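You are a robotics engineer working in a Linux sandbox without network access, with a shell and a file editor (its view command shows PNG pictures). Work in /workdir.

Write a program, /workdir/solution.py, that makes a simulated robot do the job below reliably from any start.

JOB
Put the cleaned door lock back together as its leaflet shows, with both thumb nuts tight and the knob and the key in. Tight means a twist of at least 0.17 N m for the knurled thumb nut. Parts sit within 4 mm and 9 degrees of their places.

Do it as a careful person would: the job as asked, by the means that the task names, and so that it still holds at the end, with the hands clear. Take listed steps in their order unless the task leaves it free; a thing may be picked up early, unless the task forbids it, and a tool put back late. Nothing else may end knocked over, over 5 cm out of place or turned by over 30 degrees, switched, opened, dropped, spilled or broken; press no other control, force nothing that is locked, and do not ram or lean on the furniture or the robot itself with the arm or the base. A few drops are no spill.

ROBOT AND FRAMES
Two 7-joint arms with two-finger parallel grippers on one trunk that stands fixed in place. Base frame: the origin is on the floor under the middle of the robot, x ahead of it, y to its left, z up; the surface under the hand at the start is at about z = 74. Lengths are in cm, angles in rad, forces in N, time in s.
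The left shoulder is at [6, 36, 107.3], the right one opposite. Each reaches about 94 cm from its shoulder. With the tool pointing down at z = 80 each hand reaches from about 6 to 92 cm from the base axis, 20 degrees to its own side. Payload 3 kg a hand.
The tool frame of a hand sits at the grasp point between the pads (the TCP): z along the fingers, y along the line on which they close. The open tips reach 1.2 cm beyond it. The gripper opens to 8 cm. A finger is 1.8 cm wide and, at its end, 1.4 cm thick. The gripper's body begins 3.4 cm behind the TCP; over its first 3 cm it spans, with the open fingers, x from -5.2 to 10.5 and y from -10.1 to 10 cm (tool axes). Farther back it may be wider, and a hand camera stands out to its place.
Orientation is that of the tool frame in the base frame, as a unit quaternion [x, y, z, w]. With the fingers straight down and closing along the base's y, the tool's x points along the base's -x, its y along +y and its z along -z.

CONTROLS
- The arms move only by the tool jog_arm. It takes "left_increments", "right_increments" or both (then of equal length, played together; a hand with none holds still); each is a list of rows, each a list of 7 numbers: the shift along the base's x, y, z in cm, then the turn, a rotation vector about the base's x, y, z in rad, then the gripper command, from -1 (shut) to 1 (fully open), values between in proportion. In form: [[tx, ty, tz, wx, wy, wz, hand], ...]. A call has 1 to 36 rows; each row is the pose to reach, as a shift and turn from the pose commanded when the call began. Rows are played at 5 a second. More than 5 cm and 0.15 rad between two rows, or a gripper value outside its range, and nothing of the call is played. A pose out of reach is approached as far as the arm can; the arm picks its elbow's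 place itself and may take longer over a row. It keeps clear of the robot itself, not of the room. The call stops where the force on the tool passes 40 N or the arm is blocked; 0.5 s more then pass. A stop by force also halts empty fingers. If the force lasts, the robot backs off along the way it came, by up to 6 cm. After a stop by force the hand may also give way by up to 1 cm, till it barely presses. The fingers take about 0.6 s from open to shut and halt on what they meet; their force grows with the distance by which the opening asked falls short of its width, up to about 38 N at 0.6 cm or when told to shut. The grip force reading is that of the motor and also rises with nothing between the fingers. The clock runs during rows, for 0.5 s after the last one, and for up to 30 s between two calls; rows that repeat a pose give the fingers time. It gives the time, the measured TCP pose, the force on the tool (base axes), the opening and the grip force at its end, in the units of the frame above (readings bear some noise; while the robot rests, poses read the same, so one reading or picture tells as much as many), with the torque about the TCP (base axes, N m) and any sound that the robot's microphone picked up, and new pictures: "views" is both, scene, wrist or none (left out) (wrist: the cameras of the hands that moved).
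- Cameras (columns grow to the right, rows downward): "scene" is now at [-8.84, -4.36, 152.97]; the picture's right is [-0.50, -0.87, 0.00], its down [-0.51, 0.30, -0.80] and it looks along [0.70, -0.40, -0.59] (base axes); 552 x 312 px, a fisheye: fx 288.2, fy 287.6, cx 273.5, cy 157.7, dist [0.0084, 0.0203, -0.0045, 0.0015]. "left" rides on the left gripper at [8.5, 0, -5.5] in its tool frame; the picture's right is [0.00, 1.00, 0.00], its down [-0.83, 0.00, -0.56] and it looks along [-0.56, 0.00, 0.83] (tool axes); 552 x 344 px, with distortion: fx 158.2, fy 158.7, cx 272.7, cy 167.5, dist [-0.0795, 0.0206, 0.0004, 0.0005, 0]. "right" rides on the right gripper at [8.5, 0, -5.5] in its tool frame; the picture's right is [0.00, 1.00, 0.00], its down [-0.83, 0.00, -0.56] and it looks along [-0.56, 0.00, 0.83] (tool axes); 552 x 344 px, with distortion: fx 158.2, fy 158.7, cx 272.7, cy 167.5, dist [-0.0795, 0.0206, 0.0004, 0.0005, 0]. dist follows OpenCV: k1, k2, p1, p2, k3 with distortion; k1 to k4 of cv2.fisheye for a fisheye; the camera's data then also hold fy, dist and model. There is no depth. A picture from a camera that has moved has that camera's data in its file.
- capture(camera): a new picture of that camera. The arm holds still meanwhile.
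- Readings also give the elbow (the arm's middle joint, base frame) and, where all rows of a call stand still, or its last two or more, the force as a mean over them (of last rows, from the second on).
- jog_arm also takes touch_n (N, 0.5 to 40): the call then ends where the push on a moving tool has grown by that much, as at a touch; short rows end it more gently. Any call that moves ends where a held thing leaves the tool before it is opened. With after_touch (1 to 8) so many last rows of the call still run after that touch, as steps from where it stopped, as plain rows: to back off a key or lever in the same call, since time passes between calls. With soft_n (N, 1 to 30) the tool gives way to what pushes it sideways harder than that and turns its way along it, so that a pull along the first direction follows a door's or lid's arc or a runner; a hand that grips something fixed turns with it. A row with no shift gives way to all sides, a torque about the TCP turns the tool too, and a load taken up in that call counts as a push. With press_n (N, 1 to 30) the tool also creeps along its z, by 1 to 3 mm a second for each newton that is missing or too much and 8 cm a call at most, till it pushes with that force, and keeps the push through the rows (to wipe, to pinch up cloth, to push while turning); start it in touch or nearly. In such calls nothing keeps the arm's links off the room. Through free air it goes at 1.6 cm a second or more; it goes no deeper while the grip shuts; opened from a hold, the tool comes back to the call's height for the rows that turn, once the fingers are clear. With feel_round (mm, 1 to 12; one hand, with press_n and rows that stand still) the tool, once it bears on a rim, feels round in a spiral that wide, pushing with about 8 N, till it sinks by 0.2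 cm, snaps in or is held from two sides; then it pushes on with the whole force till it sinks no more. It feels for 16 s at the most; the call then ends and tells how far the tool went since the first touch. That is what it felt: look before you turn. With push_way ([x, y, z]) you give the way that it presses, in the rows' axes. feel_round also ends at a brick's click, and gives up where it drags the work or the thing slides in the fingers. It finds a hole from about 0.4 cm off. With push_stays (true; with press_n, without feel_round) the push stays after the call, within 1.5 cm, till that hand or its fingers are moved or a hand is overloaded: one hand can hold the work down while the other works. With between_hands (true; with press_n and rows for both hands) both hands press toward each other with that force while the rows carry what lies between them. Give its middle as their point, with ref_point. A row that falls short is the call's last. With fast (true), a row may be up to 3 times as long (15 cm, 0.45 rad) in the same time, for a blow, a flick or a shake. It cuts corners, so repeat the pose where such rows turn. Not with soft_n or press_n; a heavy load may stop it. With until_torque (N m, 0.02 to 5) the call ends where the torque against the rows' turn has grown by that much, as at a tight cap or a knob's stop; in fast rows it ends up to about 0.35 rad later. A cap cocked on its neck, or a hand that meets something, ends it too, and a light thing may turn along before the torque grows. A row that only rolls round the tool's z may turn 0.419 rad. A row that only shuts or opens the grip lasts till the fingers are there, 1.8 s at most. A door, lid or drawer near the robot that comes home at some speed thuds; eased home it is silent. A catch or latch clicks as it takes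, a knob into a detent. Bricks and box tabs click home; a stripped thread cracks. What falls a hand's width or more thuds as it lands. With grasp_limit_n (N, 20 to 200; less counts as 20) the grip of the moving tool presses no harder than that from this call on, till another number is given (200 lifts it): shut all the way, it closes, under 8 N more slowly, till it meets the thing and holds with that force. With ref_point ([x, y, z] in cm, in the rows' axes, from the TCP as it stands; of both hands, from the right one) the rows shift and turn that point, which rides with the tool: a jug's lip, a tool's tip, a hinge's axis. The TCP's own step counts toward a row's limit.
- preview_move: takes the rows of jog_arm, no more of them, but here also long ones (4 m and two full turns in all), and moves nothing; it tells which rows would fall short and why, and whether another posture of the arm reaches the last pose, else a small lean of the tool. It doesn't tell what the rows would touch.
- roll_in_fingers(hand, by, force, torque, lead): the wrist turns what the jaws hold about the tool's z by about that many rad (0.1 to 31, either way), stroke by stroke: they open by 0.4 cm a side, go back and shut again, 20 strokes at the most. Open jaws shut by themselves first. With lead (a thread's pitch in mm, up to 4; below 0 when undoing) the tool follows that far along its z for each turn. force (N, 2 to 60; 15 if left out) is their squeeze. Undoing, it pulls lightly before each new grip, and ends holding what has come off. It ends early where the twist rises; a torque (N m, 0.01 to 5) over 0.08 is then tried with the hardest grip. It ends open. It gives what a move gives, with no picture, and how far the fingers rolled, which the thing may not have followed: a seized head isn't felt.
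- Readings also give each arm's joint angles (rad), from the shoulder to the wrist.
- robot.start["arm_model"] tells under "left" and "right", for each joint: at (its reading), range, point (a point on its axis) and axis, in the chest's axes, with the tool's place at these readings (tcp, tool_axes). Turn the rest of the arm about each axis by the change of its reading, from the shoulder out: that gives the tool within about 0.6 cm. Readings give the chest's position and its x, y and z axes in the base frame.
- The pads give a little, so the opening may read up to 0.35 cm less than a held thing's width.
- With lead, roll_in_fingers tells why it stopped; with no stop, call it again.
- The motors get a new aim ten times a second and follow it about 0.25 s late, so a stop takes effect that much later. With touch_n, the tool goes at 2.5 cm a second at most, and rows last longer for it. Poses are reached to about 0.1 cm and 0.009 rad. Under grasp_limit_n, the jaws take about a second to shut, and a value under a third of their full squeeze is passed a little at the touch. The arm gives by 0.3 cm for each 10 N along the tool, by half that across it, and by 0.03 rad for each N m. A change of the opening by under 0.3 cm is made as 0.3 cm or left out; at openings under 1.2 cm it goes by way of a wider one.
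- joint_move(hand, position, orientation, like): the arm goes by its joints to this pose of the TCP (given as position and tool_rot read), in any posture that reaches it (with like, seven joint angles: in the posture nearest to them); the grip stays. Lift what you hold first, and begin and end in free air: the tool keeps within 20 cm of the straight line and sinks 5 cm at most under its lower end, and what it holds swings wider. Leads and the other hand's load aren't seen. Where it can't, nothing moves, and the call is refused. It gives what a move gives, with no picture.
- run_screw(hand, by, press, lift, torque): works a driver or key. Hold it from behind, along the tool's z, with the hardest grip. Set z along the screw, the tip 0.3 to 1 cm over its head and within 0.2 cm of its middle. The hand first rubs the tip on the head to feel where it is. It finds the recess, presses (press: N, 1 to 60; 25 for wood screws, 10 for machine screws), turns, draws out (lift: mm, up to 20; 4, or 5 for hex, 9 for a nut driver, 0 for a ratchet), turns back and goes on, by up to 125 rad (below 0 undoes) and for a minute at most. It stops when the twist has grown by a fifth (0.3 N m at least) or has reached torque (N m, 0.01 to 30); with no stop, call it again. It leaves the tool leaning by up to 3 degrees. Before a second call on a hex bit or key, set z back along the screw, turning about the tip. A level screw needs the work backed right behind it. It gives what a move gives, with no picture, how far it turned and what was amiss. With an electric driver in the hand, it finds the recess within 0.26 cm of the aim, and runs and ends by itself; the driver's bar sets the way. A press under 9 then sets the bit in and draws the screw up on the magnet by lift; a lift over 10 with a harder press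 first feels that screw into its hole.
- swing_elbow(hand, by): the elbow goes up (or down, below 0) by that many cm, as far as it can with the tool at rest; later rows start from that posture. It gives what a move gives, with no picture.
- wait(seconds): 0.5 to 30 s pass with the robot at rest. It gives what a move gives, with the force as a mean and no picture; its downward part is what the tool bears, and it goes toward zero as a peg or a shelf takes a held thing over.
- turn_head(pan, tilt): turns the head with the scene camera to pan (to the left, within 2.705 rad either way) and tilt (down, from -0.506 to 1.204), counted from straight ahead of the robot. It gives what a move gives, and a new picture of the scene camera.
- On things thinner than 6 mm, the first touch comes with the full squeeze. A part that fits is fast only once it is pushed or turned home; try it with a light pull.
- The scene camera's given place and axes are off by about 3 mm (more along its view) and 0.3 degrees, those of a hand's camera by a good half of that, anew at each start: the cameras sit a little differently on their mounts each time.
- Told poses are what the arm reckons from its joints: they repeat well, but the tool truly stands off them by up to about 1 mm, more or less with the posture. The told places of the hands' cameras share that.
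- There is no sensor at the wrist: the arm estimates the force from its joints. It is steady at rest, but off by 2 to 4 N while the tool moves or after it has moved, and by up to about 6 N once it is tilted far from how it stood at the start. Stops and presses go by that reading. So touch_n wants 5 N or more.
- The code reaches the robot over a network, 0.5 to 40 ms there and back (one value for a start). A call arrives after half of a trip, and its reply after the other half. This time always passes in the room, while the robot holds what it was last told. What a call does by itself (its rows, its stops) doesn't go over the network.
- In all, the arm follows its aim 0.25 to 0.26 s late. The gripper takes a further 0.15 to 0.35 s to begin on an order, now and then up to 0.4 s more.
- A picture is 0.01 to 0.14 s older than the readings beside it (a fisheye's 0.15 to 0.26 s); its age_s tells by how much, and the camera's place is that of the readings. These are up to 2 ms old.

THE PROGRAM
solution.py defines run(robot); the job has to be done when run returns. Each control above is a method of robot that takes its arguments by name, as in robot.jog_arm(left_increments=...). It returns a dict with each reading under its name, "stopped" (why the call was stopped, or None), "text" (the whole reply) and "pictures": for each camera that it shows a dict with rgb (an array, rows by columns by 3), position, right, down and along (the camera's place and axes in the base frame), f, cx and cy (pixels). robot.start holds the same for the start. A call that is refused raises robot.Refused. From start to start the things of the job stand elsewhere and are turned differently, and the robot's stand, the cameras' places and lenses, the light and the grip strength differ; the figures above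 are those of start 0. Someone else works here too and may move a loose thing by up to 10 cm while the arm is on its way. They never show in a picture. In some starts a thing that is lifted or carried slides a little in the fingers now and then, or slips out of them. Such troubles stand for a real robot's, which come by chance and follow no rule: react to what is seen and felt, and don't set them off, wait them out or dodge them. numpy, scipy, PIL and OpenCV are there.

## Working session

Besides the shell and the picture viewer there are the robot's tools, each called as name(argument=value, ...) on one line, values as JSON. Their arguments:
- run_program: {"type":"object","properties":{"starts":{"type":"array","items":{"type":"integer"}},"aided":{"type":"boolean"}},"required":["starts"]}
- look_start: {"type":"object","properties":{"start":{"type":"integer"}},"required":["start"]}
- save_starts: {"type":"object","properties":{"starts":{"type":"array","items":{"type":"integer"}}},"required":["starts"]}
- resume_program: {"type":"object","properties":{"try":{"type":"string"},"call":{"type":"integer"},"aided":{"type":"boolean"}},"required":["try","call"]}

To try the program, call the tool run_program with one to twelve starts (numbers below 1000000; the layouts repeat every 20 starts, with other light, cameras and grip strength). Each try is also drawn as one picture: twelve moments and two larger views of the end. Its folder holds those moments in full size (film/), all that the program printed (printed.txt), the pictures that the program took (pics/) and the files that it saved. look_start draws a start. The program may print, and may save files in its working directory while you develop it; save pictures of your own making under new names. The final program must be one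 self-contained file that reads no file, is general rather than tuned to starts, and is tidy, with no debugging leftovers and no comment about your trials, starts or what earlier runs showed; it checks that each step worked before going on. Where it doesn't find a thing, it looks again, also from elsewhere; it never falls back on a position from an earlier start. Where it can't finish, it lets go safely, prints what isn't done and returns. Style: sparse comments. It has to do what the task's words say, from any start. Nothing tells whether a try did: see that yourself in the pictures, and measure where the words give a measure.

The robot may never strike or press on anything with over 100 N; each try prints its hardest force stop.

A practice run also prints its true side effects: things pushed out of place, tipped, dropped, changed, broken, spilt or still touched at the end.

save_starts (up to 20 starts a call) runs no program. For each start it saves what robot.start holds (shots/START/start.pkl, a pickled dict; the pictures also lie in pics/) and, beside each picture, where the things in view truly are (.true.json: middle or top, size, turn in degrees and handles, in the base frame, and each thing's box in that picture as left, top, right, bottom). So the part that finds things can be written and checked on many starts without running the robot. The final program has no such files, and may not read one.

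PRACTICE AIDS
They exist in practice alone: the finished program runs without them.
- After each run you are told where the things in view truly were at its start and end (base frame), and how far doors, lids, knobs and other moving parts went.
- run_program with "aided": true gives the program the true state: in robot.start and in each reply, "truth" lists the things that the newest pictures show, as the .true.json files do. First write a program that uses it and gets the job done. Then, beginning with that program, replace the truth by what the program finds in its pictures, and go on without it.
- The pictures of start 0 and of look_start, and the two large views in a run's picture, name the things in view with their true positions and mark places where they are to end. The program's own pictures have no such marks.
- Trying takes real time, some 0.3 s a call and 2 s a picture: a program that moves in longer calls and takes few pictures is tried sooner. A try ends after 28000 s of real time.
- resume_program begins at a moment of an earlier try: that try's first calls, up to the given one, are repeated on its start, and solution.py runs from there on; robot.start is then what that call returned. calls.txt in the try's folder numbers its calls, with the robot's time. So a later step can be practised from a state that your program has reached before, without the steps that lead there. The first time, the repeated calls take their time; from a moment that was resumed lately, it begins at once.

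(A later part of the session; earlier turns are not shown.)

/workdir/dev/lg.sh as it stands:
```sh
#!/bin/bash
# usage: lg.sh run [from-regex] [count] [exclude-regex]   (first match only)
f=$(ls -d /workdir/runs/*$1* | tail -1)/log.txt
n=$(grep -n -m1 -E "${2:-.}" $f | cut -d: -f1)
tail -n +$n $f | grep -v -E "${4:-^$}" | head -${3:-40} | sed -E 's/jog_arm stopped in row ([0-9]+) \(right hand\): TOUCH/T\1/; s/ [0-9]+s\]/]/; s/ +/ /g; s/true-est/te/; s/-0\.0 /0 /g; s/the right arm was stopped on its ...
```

View /workdir/tmp/a.png

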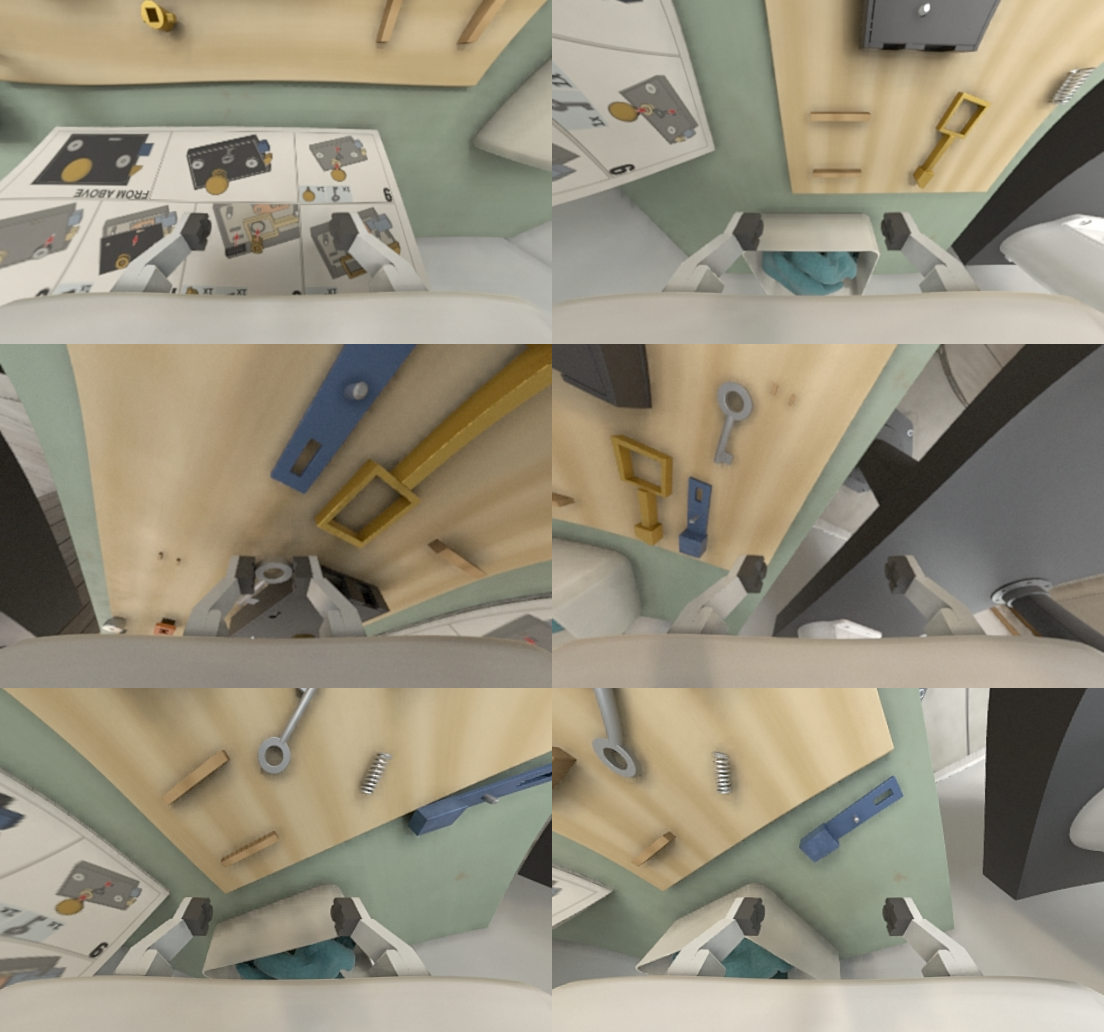

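```bash
cd /workdir && W=130 bash dev/lg.sh 027_start120 "survey" 50 "others|check_case|lift|recover|swing_to|check_hold|grip key" | awk 'NR>1' | head -34; echo; W=130 bash dev/lg.sh 027_start123 "DROP" 14 "others|check_case|lift|recover|swing_to|check_hold|grip key"; echo; W=130 bash dev/lg.sh 027_start124 "^.456" 30 "others|check_case|lift|recover|swing_to|check_hold|grip key"
```

```text
[52] inspect v16 cover 1.03 [-18. 6.54 1. ] yaw 0.1 tilt 0.0 te [ 0.2 -0. 0.01] yaw 0 tilt 0 
[52] next_move right cover cost 0.0 open 4.6 lean 0 -> lock 
[58] grip cover v19 0.67 w 2.68/2.78 F 41.1 hold [-.01 0 .02] 
[70] step touch 0.41 F [.60 .90 -1.60] 
[71] rock None [-.03 .05 -.29](0 0 0) F [-3.30 0 2.80] 
[71] insert cover short 0.00 camera yaw 315 
[80] verify v23 cov ok 0.44/0.46[-.06 -.05 0](0 0 0) te [0.23 0.04 0.03] yaw 0 tilt 0 lock 0.36 [0 .09 0](0 0 0) case te [.17 -.01
[90] inspect v26 key 0.86 [22.58 3.16 0. ] yaw -1.1 tilt 0.0 te [0.2 0.03 0.01] yaw 0 tilt 0 
[90] next_move right key cost 0.0 open 2.2 lean 0 -> lock 
[100] DROP key 0 [ 1.93 -2.83 4.5 ]
[111] inspect v31 key ASTRAY 0.54 [ 1.98 -2.63 2.43] yaw -0.8 tilt 0.0 te [ 0.08 -0.01 -0.02] yaw -1 tilt 0 (9s)
[117] inspect v31 key 0.44 [ 2.01 -2.7 2.51] yaw -1.2 tilt 1.6 te [ 0.14 0.03 -0.1 ] yaw -1 tilt 0 (6s)
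[117] inspect v31 key ASTRAY 0.52 [ 1.97 -2.66 2.4 ] yaw -1.1 tilt 0.0 te [0.08 0.02 0.01] yaw -1 tilt 0 (15s)
[135] survey dea:0.87@-18,-16 bra:1.03@15,-6 cop:1.03@15,-12 lat:0.87@-26,-5 fol:0.78@20,-17 spr:0.42@11,-13 fir:0.90@25,-12 sec:0
[141] inspect v46 key ASTRAY 0.43 [ 5.51 -11.31 1.99] yaw -122.3 tilt 97.7 te [-0.59 6.91 4.28] yaw -1 tilt 0 (8s)
[147] inspect v46 key 0.30 [ 8.07 -9.95 6.49] yaw -70.8 tilt 155.4 te [-6.71 8.55 2.42] yaw -1 tilt 0 (7s)
[147] inspect v46 key ASTRAY 0.37 [ 12.45 -13.39 5.96] yaw 117.1 tilt 143.1 te [-8.59 9.8 2.57] yaw -1 tilt 0 (16s)
[167] survey dea:0.98@-18,-16 bra:1.11@15,-6 cop:1.18@15,-12 lat:0.87@-26,-5 fol:0.89@20,-17 spr:0.34@11,-13 fir:0.99@25,-12 sec:0
[173] inspect v61 key ASTRAY 0.47 [ 4.2 -2.53 10.13] yaw 1.9 tilt 146.7 te [-0.32 0.26 -1.48] yaw -1 tilt 0 (8s)
[179] inspect v61 key 0.19 [ 1.41 1.66 10.77] yaw -54.2 tilt 166.8 te [ 0.41 -5.03 -1.65] yaw -1 tilt 0 
[179] inspect v61 key ASTRAY 0.31 [-1.42 -3.82 0.37] yaw -4.0 tilt 0.0 te [3.47 1.18 2.04] yaw -1 tilt 0 (13s)
[197] survey dea:0.98@-18,-16 bra:1.17@15,-6 cop:1.10@15,-12 lat:0.88@-26,-5 fol:0.87@20,-17 spr:0.17@11,-14 fir:0.93@1,-8 sec:0.3
[208] inspect v76 key ASTRAY 0.48 [30.43 -9.76 1.18] yaw 111.8 tilt 91.8 te [-25.21 8.37 4.73] yaw -1 tilt 0 (9s)
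[218] inspect v76 key 0.49 [30.45 -9.8 1.22] yaw 111.3 tilt 92.2 te [-25.22 8.39 4.72] yaw -1 tilt 0 (7s)
[218] inspect v76 key ASTRAY 0.49 [ 30.78 -12.33 0.6 ] yaw 84.7 tilt 86.4 te [-25.35 9.39 4.99] yaw -1 tilt 0 (15s)
[240] survey dea:0.89@-18,-16 bra:1.06@15,-6 cop:1.08@15,-12 lat:0.86@-26,-5 fol:0.81@20,-17 spr:0.80@9,-13 fir:0.79@1,-8 sec:0.56
[252] inspect v91 key ASTRAY 0.40 [ 19.9 -13.48 0.8 ] yaw -72.5 tilt 88.4 te [-21.08 9.83 4.92] yaw -1 tilt 0 (10s)
[263] inspect v91 key 0.28 [ 26.23 -12.21 0. ] yaw -91.6 tilt 0.0 te [-24.17 9.58 2.41] yaw -1 tilt 0 (8s)
[263] inspect v91 key ASTRAY 0.38 [ 19.61 -11.69 0.47] yaw -91.2 tilt 84.3 te [-20.94 9.1 5. ] yaw -1 tilt 0 (15s)
[282] survey dea:0.98@-18,-16 bra:1.12@15,-6 cop:1.23@15,-12 lat:0.88@-26,-5 fol:0.90@20,-17 spr:0.69@9,-13 fir:0.96@25,-12 sec:0.
[288] inspect v106 key ASTRAY 0.46 [-4.26 -5.92 0.94] yaw -116.2 tilt 87.4 te [-0.84 4.08 1.61] yaw -95 tilt 90 (9s)
[294] inspect v106 key 0.25 [ 2.66 -13.59 0.36] yaw 19.7 tilt 83.5 te [-3.58 7.09 1.96] yaw -95 tilt 90 (7s)
[294] inspect v106 key ASTRAY 0.41 [ 1.6 -9.48 1.39] yaw 13.0 tilt 75.9 te [-2.72 2.99 0.49] yaw -95 tilt 90 (17s)
[312] survey dea:0.95@-18,-16 bra:1.08@15,-6 cop:1.00@15,-12 lat:0.92@-26,-5 fol:0.86@20,-17 spr:0.71@10,-13 fir:0.95@25,-12 sec:0

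[121] DROP key 0 [ 5.84 -1.69 4.5 ]
[134] inspect v40 key ASTRAY 0.63 [ 5.93 -1.66 2.41] yaw 1.3 tilt 0.0 te [-0. 0.01 0.07] yaw 0 tilt 0 (9s)
[142] inspect v40 key 0.51 [ 5.93 -1.63 2.42] yaw 0.7 tilt 0.0 te [-0.01 -0.02 0.06] yaw 0 tilt 0 
[142] inspect v40 key ASTRAY 0.57 [ 5.92 -1.61 2.44] yaw 0.7 tilt 0.0 te [ 0.01 -0.04 0.04] yaw 0 tilt 0 (13s)
[163] survey dea:1.10@-12,-17 bra:1.26@15,-6 cop:1.33@15,-12 lat:1.14@-18,-5 fol:1.08@24,-0 spr:0.72@17,12 fir:0.88@22,-6 sec:0.95
[174] inspect v55 key ASTRAY 0.39 [11.38 17.44 5.12] yaw -84.4 tilt 85.9 te [ -2.08 -19.35 0.51] yaw 0 tilt 0 (8s)
[182] inspect v55 key 0.21 [ 5.69 16.85 8.34] yaw 148.2 tilt 125.9 te [ -2.48 -18.91 -0.47] yaw 0 tilt 0 (6s)
[182] inspect v55 key ASTRAY 0.28 [ 4.31 17.31 4.15] yaw 130.2 tilt 116.9 te [ 3.38 -16.49 3.26] yaw 0 tilt 0 (15s)
[201] survey dea:0.99@-12,-17 bra:1.31@15,-6 cop:1.21@15,-12 lat:1.06@-18,-5 fol:0.94@24,-0 spr:0.66@16,12 fir:1.09@22,-6 sec:0.83
[207] inspect v70 key ASTRAY 0.60 [ 5.96 -1.48 2.37] yaw -0.3 tilt 1.6 te [-0.01 -0.07 0.11] yaw 0 tilt 0 (8s)
[213] inspect v70 key 0.10 [1.21 2.66 9.89] yaw -56.3 tilt 169.4 te [ 4.18 -3.97 -0.67] yaw 0 tilt 0 (7s)
[213] inspect v70 key ASTRAY 0.48 [ 4.59 -2. 2.08] yaw -179.1 tilt 10.2 te [0.75 0.23 0.45] yaw 0 tilt 0 (10s)
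[235] survey dea:1.01@-12,-17 bra:1.24@15,-6 cop:1.21@15,-12 lat:1.05@-18,-5 fol:1.02@24,-0 spr:0.22@9,-1 fir:0.95@22,-6 sec:0.38@
[241] inspect v85 key ASTRAY 0.47 [ -2.25 -23.15 0.83] yaw -171.4 tilt 88.5 te [ 8.68 18.15 4.96] yaw 0 tilt 0 (9s)

[456] inspect v169 key 0.18 [12.55 19.84 1.54] yaw 25.5 tilt 56.0 te [-12.68 -25.3 -1.85] yaw -31 tilt 114 
[456] inspect v169 key ASTRAY 0.20 [21.45 17.16 3.93] yaw 87.6 tilt 87.9 te [-15.87 -24.52 -2.46] yaw -31 tilt 114 (12s)
[475] survey dea:1.01@8,-15 bra:1.23@15,-6 cop:1.20@15,-12 lat:1.04@-18,-7 fol:0.95@6,8 spr:0.90@-11,-18 fir:1.04@2,-19 sec:0.97@2
[481] inspect v184 key ASTRAY 0.79 [ 5.29 -2.43 3.02] yaw 163.3 tilt 91.7 te [-1.13 -1.83 -1.32] yaw -31 tilt 114 
[487] inspect v187 key ASTRAY 0.87 [ 3.77 -4.46 3.03] yaw -29.6 tilt 114.3 te [ 0.07 0.05 -0.03] yaw -31 tilt 114 (9s)
[487] next_move right key cost 1.4 open 4.2 lean 11 -> lock 
[493] ! jog_arm stops so far: 1, the hardest at 89 N stopped in row 10 (right hand): TOUCH
[502] erect w 2.38 at [14.70 -.14 10.17] key [-.02 -.33 6.36] bow [.05 -.02 .76] X [.03 -1.00 -.05] 
[513] step down 0.12 F [1.20 .70 3.70] 
[513] insert key short -0.00 camera yaw 272 
[521] verify v195 key ok 0.39/0.40[-.08 -.04 0](0 0 2) te [ 0.09 0.11 -0. ] yaw 1 tilt 0 lock 0.46 [-.10 0 0](0 0 0) case te [.02 
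[521] TRIAL 1 True
[521] END real 2480 cpu 815 {'jog_arm': 1047, 'joint_move': 8, 'capture': 133}
```

```bash
cd /workdir && ls && wc -l src/*.py
```

```text
dev
pics
runs
shots
solution.py
src
src_015
src_024
src_025
src_026
start0
tmp
   291 src/a_geometry.py
    62 src/b_shapes.py
   209 src/c_vision.py
    68 src/c_w_search.py
   195 src/d_arm.py
   145 src/e_parts.py
   255 src/f_scene.py
   210 src/f_t_planner.py
   167 src/g_worker.py
   428 src/h_fitter.py
  2030 total
```

```bash
cd /workdir && cat src/f_scene.py
```

```text
class Heights:
    """How high things stand over each spot of the table."""

    CELL, LOW, SIZE = 0.1, np.array([-52, -36]), (1040, 760)

    def __init__(self, values=None):
        self.values = np.full(self.SIZE, TABLE, np.float32) if values is None else values
        self.widened = {}

    @classmethod
    def cells(cls, points):
        cells = np.rint((points[..., :2] - cls.LOW) / cls.CELL).astype(int)
        return tuple(np.clip(cells[..., i], 0, cls.SIZE[i] - 1) for i in (0, 1))

    def adding(self, things):
        values = self.values.copy()
        for shape, pose in things:
            points = apply(pose, shape.shell)
            np.maximum.at(values, self.cells(points), np.float32(points[:, 2]))
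        return Heights(values)

    def at(self, points, margin=0.0):
        if margin not in self.widened:
            disk = cv2.getStructuringElement(cv2.MORPH_ELLIPSE, (2 * round(abs(margin) / self.CELL) + 1,) * 2)
            self.widened[margin] = (cv2.dilate if margin > 0 else cv2.erode)(self.values, disk)
        return self.widened[margin][self.cells(points)]

    def gap(self, points, margin=0.0):
        return (points[:, 2] - self.at(points, margin)).min()

    def gaps(self, piece, tools, openings, margin):
        points = hand_points()[piece]
        spread, wide, clear = (0, 0.25 + 2 * margin, 0.15 + margin) if piece == "body" else (0.5, margin, 0.05)
        local = points + spread * np.reshape(openings, (-1, 1, 1)) * np.sign(points) * Y
        placed = local @ tools[:, :3, :3].transpose(0, 2, 1) + tools[:, None, :3, 3]
        return (placed[..., 2] - self.at(placed, wide)).min(1) - clear

    def room(self, tool, opening, margin, fingers=True):
        """How far the hand could come down before it is too near to something."""
        return min(self.gaps(piece, tool[None], opening, margin)[0] for piece in (hand_points() if fingers else ["body"]))

    def fits(self, tools, openings, margin):
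        """At which of many poses the hand has room."""
        free = np.ones(len(tools), bool)
        for piece in hand_points():
            free[free] = self.gaps(piece, tools[free], openings[free], margin) > 0
        return free


class Scene:
    """What lies where, in the board's frame. lock is the pose of the case, which stands loose."""

    def __init__(self):
        self.parts, self.lock = lock_parts(), HOME
        self.bare = Heights()
        corners = Heights.cells(np.array([BOARD.low, BOARD.high]))
        self.bare.values[tuple(slice(low, high + 1) for low, high in corners)] = 0
        self.mark_surroundings(np.zeros(Heights.SIZE, bool))

    @property
    def loose(self):
        return [part for part in self.parts if not part.fitted]

    def named(self, name):
        return next(part for part in self.parts if part.name == name)

    def place(self, part):
        return self.lock @ part.place

    def things(self, *but):
        return [(CASE, self.lock)] + [(p.shape, p.pose) for p in self.parts if p.pose is not None and p not in but]

    def blockers(self, *but):
        return self.things(*but) + [(HOLDERS, HOME), (BOARD, HOME)]

    def heights(self, *but, hopeful=False):
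        return (self.low_sided if hopeful else self.fixed).adding(self.things(*but))

    def move_lock(self, lock):
        for part in self.parts:
            if part.fitted:
                part.pose = lock @ inv(self.lock) @ part.pose
        self.lock = lock

    def mark_surroundings(self, around):
        """Things behind the board count as leaning back like the leaflet; those beside it as high or, in hope, as low."""
        depth = cv2.distanceTransform(np.uint8(around), cv2.DIST_L2, 3) * Heights.CELL
        x, y = np.meshgrid(*[low + Heights.CELL * np.arange(size) for low, size in zip(Heights.LOW, Heights.SIZE)],
                           indexing="ij")
        behind = (y > BOARD.high[1]) & (np.abs(x) < BOARD.high[0] + 1)
        self.around = around
        self.by_leaflet = cv2.distanceTransform(np.uint8(~(around & behind)), cv2.DIST_L2, 3) * Heights.CELL < 1.6
        self.fixed, self.low_sided = (
            Heights(np.float32(np.where(around, np.where(behind, TABLE + 2.1 * depth, beside), self.bare.values)))
            .adding([(HOLDERS, HOME)]) for beside in (7.5, 2.0))

    def map_surroundings(self, views, cell=0.4):
        """Marks where large things cover the table beside and behind the board."""
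        high = Heights.LOW + Heights.CELL * np.array(Heights.SIZE)
        hull = Hull(views, "table", np.r_[Heights.LOW, TABLE], np.r_[high, TABLE + 0.1], cell)
        x, y = hull.grid[:, :, 0, 0], hull.grid[:, :, 0, 1]
        covered = (hull.values[..., 0] < 0.03) & (y > BOARD.low[1] - 1)
        covered &= (np.abs(x) > BOARD.high[0] + 0.8) | (y > BOARD.high[1] + 0.8)
        covered = ndimage.binary_closing(np.pad(covered, 12, "edge"), np.ones((4, 4)))
        covered = ndimage.binary_opening(covered, np.ones((12, 12)))[12:-12, 12:-12]
        self.mark_surroundings(cv2.resize(np.uint8(covered), Heights.SIZE[::-1], interpolation=cv2.INTER_NEAREST) > 0)

    def hull(self, part, views, low, high, cell, astray=False):
        """Where the part's material shows, known things aside. A part astray may lie in or on other things."""
        top = 4.0 + 3.4 * part.tall + 1.5 * astray
        hull = Hull(views, part.material, np.r_[low, TABLE], np.r_[high, top], cell, None if astray else part.shape)
        hull.values[self.by_leaflet[Heights.cells(hull.grid)]] = 0
        if astray:
            known = Heights().adding(self.things(part, *[p for p in self.parts if p.material != part.material])[1:])
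            hull.values[hull.grid[..., 2] < known.at(hull.grid, 0.2)] = 0
        else:
            hull.values[Heights().adding(self.things(part)).at(hull.grid, 0.5) > TABLE + 0.01] = 0
        return hull

    def locate(self, part, views, hull, allowed, blockers, guesses=(), wide=False, astray=False):
        """The pose that explains the views best, and how well. A wide search spends only a few guesses on any one spot."""
        shape, rng, effort = part.shape, np.random.default_rng(0), 3 if astray else 1
        solid = self.bare.adding([(HOLDERS, HOME), *self.things(*[p for p in self.parts if p.tall or not p.fitted])])

        def refined(pose, play=FREE):
            centre = apply(pose, shape.centre)
            seeing = [view for view in views if sample(view.unblocked, view.project(centre[None]))[0] > 0.5]
            seeing = sorted(seeing, key=lambda view: np.linalg.norm(view.eye - centre))[:6 if astray else 4]
            near = [(other, at) for other, at in blockers
                    if np.linalg.norm(apply(at, other.centre) - centre) < other.radius + shape.radius + 6]
            pose, support = fit(shape, pose, seeing, play, others=near, reaches=(5, 3.5, 2.5, 1.5, 1.5))
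            pose, centre = part.righted(pose), apply(pose, shape.centre)
            skin, likely = apply(pose, shape.skin), part.on_stand(pose) or astray and self.sits(part, pose)
            sunk = max(0, -self.bare.gap(skin) - 0.15) + 3 * np.mean(skin[:, 2] < solid.at(skin, -0.3) - 0.4) * (not likely)
            colour = hull.match(shape, pose[None, :3, :3], centre[None])[0]
            top = apply(pose, shape.centre + shape.probes[0][np.argsort(shape.probes[1] @ pose[2, :3])[-50:]])
            shown = np.any([view.sees(top, near) for view in seeing], 0).mean()
            barred = self.by_leaflet[Heights.cells(centre)] or not allowed(centre)
            hidden = max(0, (0.5 if likely else 0.85) - shown)
            return pose, support + 0.5 * colour + 0.15 * likely - sunk - 1.2 * hidden - barred

        guesses = [pose for pose in (*guesses, part.stand, self.place(part) if astray else None)
                   if pose is not None and allowed(apply(pose, shape.centre))]
        lifts = (0, 0.4, 1, 2.3) if astray else (0, 0, 1)
        found = hull.search(shape, self.bare.at, allowed, 800 if wide else 300 * effort, lifts, 0.3 + 0.3 * astray)
        for pose in found:
            if len(guesses) == (11 if wide else 9 * effort):
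                break
            crowd = sum(np.linalg.norm(apply(pose - other, shape.centre)) < 5 for other in guesses)
            if not (wide and crowd > 3) and all(part.apart(pose, other) > 0.6 for other in guesses):
                guesses.append(pose)
        best = max(map(refined, guesses), key=SCORE)
        if part.tall and not part.on_stand(best[0]):
            swivelled = [other for pose in (best[0], found[0]) for other in hull.swivel(shape, pose, Z * (shape.high[2] - 1.2))]
            best = max([best, *map(refined, swivelled)], key=SCORE)
        for _ in range(6 * effort):
            twist = rng.normal(size=6) * np.repeat([0.25, min(0.3, 0.4 / shape.radius)], 3)
            best = max(best, refined(twisted(best[0], twist, apply(best[0], shape.centre))), key=SCORE)
        for flip in (spins(axis, 2, shape.centre)[1] for axis in (X, Y)):
            best = max(best, refined(best[0] @ flip), key=SCORE)
        if angle(best[0][:3, 2], Z) < rad(14):
            level = twisted(best[0], np.r_[0, 0, 0, rotvec(aligning(best[0][:3, 2], Z))], apply(best[0], shape.centre))
            level = refined(level, UPRIGHT)
            ground = part.stand[2, 3] if part.on_stand(level[0]) else self.bare.at(apply(level[0], shape.skin)).max()
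            if abs(level[0][2, 3] - ground) < 0.25:
                level = refined(shifted(level[0], Z * (ground - level[0][2, 3])), LEVEL)[0], level[1]
            best = level if level[1] > best[1] - (0.2 if shape in (KNOB, NUT) else 0.05) else best
        return best

    def survey(self, views, parts, sought=None):
        """Finds the parts anew in views of the whole board: large ones first, and of the small ones that sought."""
        for part in parts:
            part.pose, part.sure = None, False
        for part in sorted(parts, key=lambda p: (p.stand is None, -max(p.shape.radius, 2), p is not sought, -p.least)):
            def allowed(points):
                free = ~self.around[Heights.cells(points)] & (self.bare.at(points, 9.0) > TABLE / 2)
                for spot in part.not_at:
                    free &= np.linalg.norm(points[..., :2] - spot[:2], axis=-1) > 1.5
                return free

            hull = self.hull(part, views, BOARD.low[:2] - 11, BOARD.high[:2] + 11, 0.3)
            part.pose, part.merit = self.locate(part, views, hull, allowed, self.blockers(part), wide=True)

    def inspect(self, part, views, astray=False):
        """The pose of a part near where it is thought to be, and how well that explains the views."""
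        spot, reach = part.centre[:2], 7 if astray else 3

        def allowed(points):
            return np.linalg.norm(points[..., :2] - spot, axis=-1) < reach

        span = part.shape.radius + reach
        evidence = views, self.hull(part, views, spot - span, spot + span, 0.2, astray), allowed, self.blockers(part)
        pose, merit = self.locate(part, *evidence, [part.pose], astray=astray)
        if part.shape is SPRING and not astray and self.locate(self.named("first nut"), *evidence)[1] > merit:
            return pose, 0.0
        # In the keyhole the key's bit doesn't show, but it can lie only one way.
        seen = apply(inv(self.place(part)) @ pose, [(0, 0, 0), (1, 0, 0)])
        if part.shape is KEY and np.linalg.norm(seen[0]) < 1 and seen[1, 0] < seen[0, 0]:
            pose = pose @ spins(Z, 2)[1]
        return pose, merit

    def gone(self, part, views):
        """Whether the views should show the part where it is thought to be, and don't."""
        points = part.shape.probes[0] + part.shape.centre
        points, shares = apply(part.pose, points[part.shape.paints(points)]), []
        for view in views:
            seen = view.sees(points, self.blockers())
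            if seen.sum() >= 15 and np.linalg.norm(view.eye - part.centre) < 28:
                shares.append(sample(view.colours[part.material], view.project(points[seen])).mean())
        return bool(shares) and max(shares) < 0.12

    def follow_lock(self, views):
        """Finds the case again, where it was or elsewhere; tells whether it did."""
        def refined(guess, reaches=(5, 3, 2, 1.5)):
            others = [(p.shape, guess @ inv(self.lock) @ p.pose if p.fitted else p.pose) for p in self.parts if p.pose is not None]
            return fit(CASE, guess, views, LEVEL, others=others, reaches=reaches)

        def borne_out(lock):
            things = [(CASE, lock)] + [(part.shape, lock @ part.place) for part in self.parts if part.fitted]
            return sum(fit(*thing, views, LEVEL / 30, others=[other for other in things if other is not thing])[1] for thing in things)

        best = refined(self.lock)
        if best[1] < 0.45:
            guesses = [guess for view in views for guess in case_guesses(view, 20, 4) if guess[:3, 0] @ self.lock[:3, 0] > 0]
            best = max([best] + [refined(guess, (9, 7, 5, 3, 2, 1.5)) for guess in guesses], key=SCORE)
        for _ in range(3):
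            support = best[1]
            best = max([best] + [refined(best[0] @ frame(0.35 * way)) for way in (X, -X, Y, -Y)], key=SCORE)
            if best[1] < support + 0.01:
                break
        if best[1] > 0.25:
            far = np.abs(apply(best[0], CASE.corners) - apply(self.lock, CASE.corners)).max() > 2
            self.move_lock(max((best[0] @ spin for spin in spins(Z, 2)), key=borne_out) if far else best[0])
        return best[1] > 0.25

    def check_seat(self, part, views):
        """Finds how a part lies at its place; tells whether it sits there as it should."""
        place, others = self.place(part), self.blockers(part)
        starts = [place @ frame(along * X) for along in ((0, 0.35, -0.35) if part.shape in (LATCH, DEAD_BOLT) else (0,))]
        level = max((fit(part.shape, start, views, LEVEL, others=others) for start in starts), key=SCORE)
        free = max((fit(part.shape, guess, views, others=others) for guess in (part.pose, level[0])), key=SCORE)
        pose, support = level if level[1] > min(0.45, free[1] - 0.05) else free
        if support > (0.4 if part.fitted else 0.25):
            part.pose = pose
        return support > 0.2 and self.sits(part, pose)

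    def sits(self, part, pose):
        """Whether a pose is near enough to the part's place. The knob's heading doesn't show once it is in."""
        place, shape = self.place(part), part.shape
        off = apply(pose, shape.centre) - apply(place, shape.centre)
        turned = np.linalg.norm(twist_between(place, part.nearest(pose, place))[3:5 if shape is KNOB else 6])
        height, limit = (0.13, rad(2.5)) if shape is COVER else (0.3, rad(10 if shape.radius < 2.3 else 7))
        return np.hypot(*off[:2]) < 0.27 + 0.08 * part.tall and abs(off[2]) < height and turned < limit
```

```bash
cd /workdir && cat src/g_worker.py
```

```text
# The ways to where the hands wait, in the base frame. The left one's keeps its elbow off the wall.
PARKING = {"left": [(48, 33, 112), (33, 34, 120)], "right": [(40, -52, 105)]}
TALLEST = 7.2


class Worker:
    """Moves one arm at a time about the scene, and looks with it, while the other waits aside."""

    def __init__(self, robot):
        self.scene, self.right, self.left = Scene(), Arm(robot, "right"), Arm(robot, "left")
        self.arm, self.held, self.in_hand, self.case_lost = self.right, None, None, False
        self.rows = itertools.cycle([(-19, -6, 7), (-22, -2, 12), (-14, -2, 10)])

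    def begin(self):
        for arm in (self.left, self.right):
            self.rise(arm)
        self.park(self.left)
        for spot in ((-5, 0, 31), (-5, -14, 31), (-5, 14, 31), (5, 0, 28), (-14, 0, 28)):
            self.arm.swing_to(camera_at(np.array(spot), 0, rad(15)))
            view = self.arm.look()
            fits = [fit(CASE, guess, [view], LEVEL, reaches=(5, 4, 3, 2, 1.5)) for guess in case_guesses(view, 45, 8)]
            lock, support = max(fits, key=SCORE, default=(HOME, 0))
            if support > 0.28:
                self.right.origin = self.left.origin = self.right.origin @ lock
                return self.calibrate()
        raise Trouble("the lock case is not to be seen")

    def rise(self, arm):
        arm.move(shifted(arm.aim, Z * max(0, 20 - arm.aim[2, 3])), step=4.5)

    def park(self, arm):
        self.rise(arm)
        for spot in PARKING[arm.side]:
            arm.swing_to(inv(arm.origin) @ frame(spot, tool_axes(0)))

    def use(self, arm):
        if arm is not self.arm:
            self.park(self.arm)
            self.arm = arm
            for spot in PARKING[arm.side][-2::-1]:
                arm.swing_to(inv(arm.origin) @ frame(spot, tool_axes(0)))
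            arm.swing_to(camera_at(np.array([0, -6, 28]), rad(90)))
        if not arm.calibrated:
            self.calibrate()

    def calibrate(self):
        """Finds the camera's seat and the lock's place from views all round, and its height by a touch on the rim."""
        arm, lock, views = self.arm, self.scene.lock, []
        for bearing, yaw in ((-50, -45), (10, 20), (50, 90), (130, 90), (180, 180), (240, 225)):
            pose = lock @ camera_at(Z * 14.3 - turn(Z * rad(bearing)) @ X * 6.5, rad(yaw))
            if arm.posture(pose) is not None and self.scene.heights().room(pose, 8, 0.8) > 0:
                self.travel(pose, 8)
                views.append(arm.look())
        if arm is self.right:
            calibrate(arm, views, lock, [])
            above = frame((0, CASE.low[1] + 0.2, RIM + 2.2), tool_axes(rad(90)))
            self.travel(above, 0)
            arm.move(shifted(above, -2 * Z), step=0.1, touch_n=5)
            arm.origin = shifted(arm.origin, Z * (arm.pose[2, 3] - RIM - TIPS - 0.03))
            self.left.origin = arm.origin
        if calibrate(arm, views, lock, self.scene.things()[1:]) < 0.3:
            raise Trouble("the case doesn't look as it should")
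        arm.calibrated = True

    def room(self, heights, tool):
        gap = heights.room(tool, self.arm.opening, 0.5)
        if self.held is None:
            return min(gap, tool[2, 3] - TALLEST - 0.3)
        points = apply(tool @ self.in_hand, self.held.shape.skin)
        return min(gap, heights.gap(points, 0.6) - 0.08 * self.held.shape.radius, points[:, 2].min() - 1.5)

    def travel(self, goal, opening=None):
        """Goes up, across and down, clear of everything; an empty hand takes the new opening once it is up."""
        arm, heights, step = self.arm, self.scene.heights(self.held), 4.5 if self.held is None else 2.5
        if self.held is None:
            arm.straighten(TALLEST)
        way = arm.way_to(goal, 0.8 * step)
        cruise = max(pose[2, 3] + 1.2 - self.room(heights, pose) for pose in way)
        way = [shifted(pose, Z * max(0, cruise - pose[2, 3])) for pose in way]
        stop = arm.move(way[0], step, rest=0) if way[0][2, 3] > arm.aim[2, 3] + 0.5 else None
        arm.opening = arm.opening if opening is None else opening
        way = [arm.aim] + way[1:] + [way[-1]]
        stop = stop or arm.follow([pose for a, b in zip(way, way[1:]) for pose in arm.line_to(b, step, a)])
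        if not stop and way[-1][2, 3] > goal[2, 3] + 0.01:
            stop = arm.move(goal, 0.5, touch_n=8) if goal[2, 3] < TALLEST else arm.move(goal, step)
        if stop:
            raise Trouble(f"the {arm.side} arm was stopped on its way: {stop}")

    def viewpoint(self, centre, whole, taken):
        """A pose from which to see the centre and, if may be, the whole round it, not at the bearings taken; and its bearing."""
        def pose_at(bearing, yaw, radius):
            return camera_at(np.r_[centre[:2], max(14.5, 2 * whole[:, 2].max())] - turn(Z * bearing) @ X * radius, yaw)

        def cost(option):
            bearing, yaw, radius = option
            crowding = sum(max(0, rad(80) - wrapped(bearing - other)) for other in taken)
            cut_off = max(0, ((centre - whole) @ turn(Z * yaw)[:, 0]).max() - radius * np.cos(bearing - yaw) - 2.8)
            effort = wrapped(yaw - facing) + 1.5 * self.arm.strain(pose_at(*option))
            return 4 * crowding + 0.6 * cut_off + effort - 0.1 * wrapped(bearing - yaw) + 0.4 * abs(radius - 8.5)

        heights, facing = self.scene.heights(), np.arctan2(*-self.arm.aim[1::-1, 0])
        options = [(yaw + aside, yaw, radius) for yaw in rad(np.arange(0, 360, 30))
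                   for aside in rad([-80, -55, -30, 0, 30, 55, 80]) for radius in (8.5, 5, 12)]
        for option in sorted(options, key=cost):
            pose = pose_at(*option)
            if heights.room(pose, 8, 0.6) > 0 and self.arm.posture(pose) is not None:
                return pose, option[0]
        raise Trouble("there is nowhere to look from")

    def look_round(self, centre, whole, taken):
        views = []
        for _ in range(3):
            pose, bearing = self.viewpoint(centre, whole, taken)
            self.travel(pose, 8)
            views.append(self.arm.look())
            taken.append(bearing)
        return views

    def survey(self, sought=None):
        """Looks the whole table over, each time from other spots, and finds the case and the loose parts anew."""
        self.use(self.right)
        scene, views = self.scene, []
        for y, way in zip(next(self.rows), (1, -1, 1)):
            if y > 0:
                scene.map_surroundings(views)
            for x in (-22 * way, 0, 22 * way):
                for back, yaw in itertools.product((0, 4, 8), (90, 120, 60, 150, 30)):
                    pose = camera_at(np.array([x - np.sign(x) * back, y, 22]), rad(yaw), rad(10))
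                    if scene.heights().room(pose, 8, 0.8) > 0.5 and self.arm.posture(pose) is not None:
                        self.travel(pose, 8)
                        views.append(self.arm.look())
                        break
        scene.map_surroundings(views)
        central = sorted(views, key=lambda view: np.linalg.norm(view.eye - scene.lock[:3, 3]))[:3]
        self.case_lost = False
        scene.follow_lock(central)
        scene.survey(views, [part for part in scene.loose if not part.sure or scene.gone(part, views)], sought)

    def find(self, part):
        """Makes sure from near by how a loose part lies, and that nothing round it has been moved."""
        self.use(self.right)
        scene = self.scene
        if part.pose is None:
            self.survey()
        for attempt in range(6):
            spot, whole, taken = part.centre, apply(part.pose, part.shape.corners), []
            views = self.look_round(spot, whole, taken)
            pose, merit = scene.inspect(part, views, part.astray)
            if merit < part.least + 0.05 and (part.astray or merit > 0.35):
                views += self.look_round(spot, whole, taken)
                pose, merit = max((scene.inspect(part, views, astray) for astray in (False, True)), key=SCORE)
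            if merit < part.least - 0.08 * part.astray:
                part.not_at = part.not_at[-2:] + [spot]
                self.survey(part)
                if attempt == (1 if part.astray else 3):
                    part.pose, part.astray = scene.lock @ frame(Z * RIM / 2 - part.shape.centre), True
                continue
            part.pose, part.merit = pose, merit
            part.sure = np.linalg.norm((part.centre - spot)[:2]) < 3
            if attempt == 0 and any(other.merit > other.least and scene.gone(other, views) for other in scene.loose):
                self.survey(part)
            if part.sure:
                part.not_at = []
                return
        raise Trouble(f"the {part.name} is not to be found")
```

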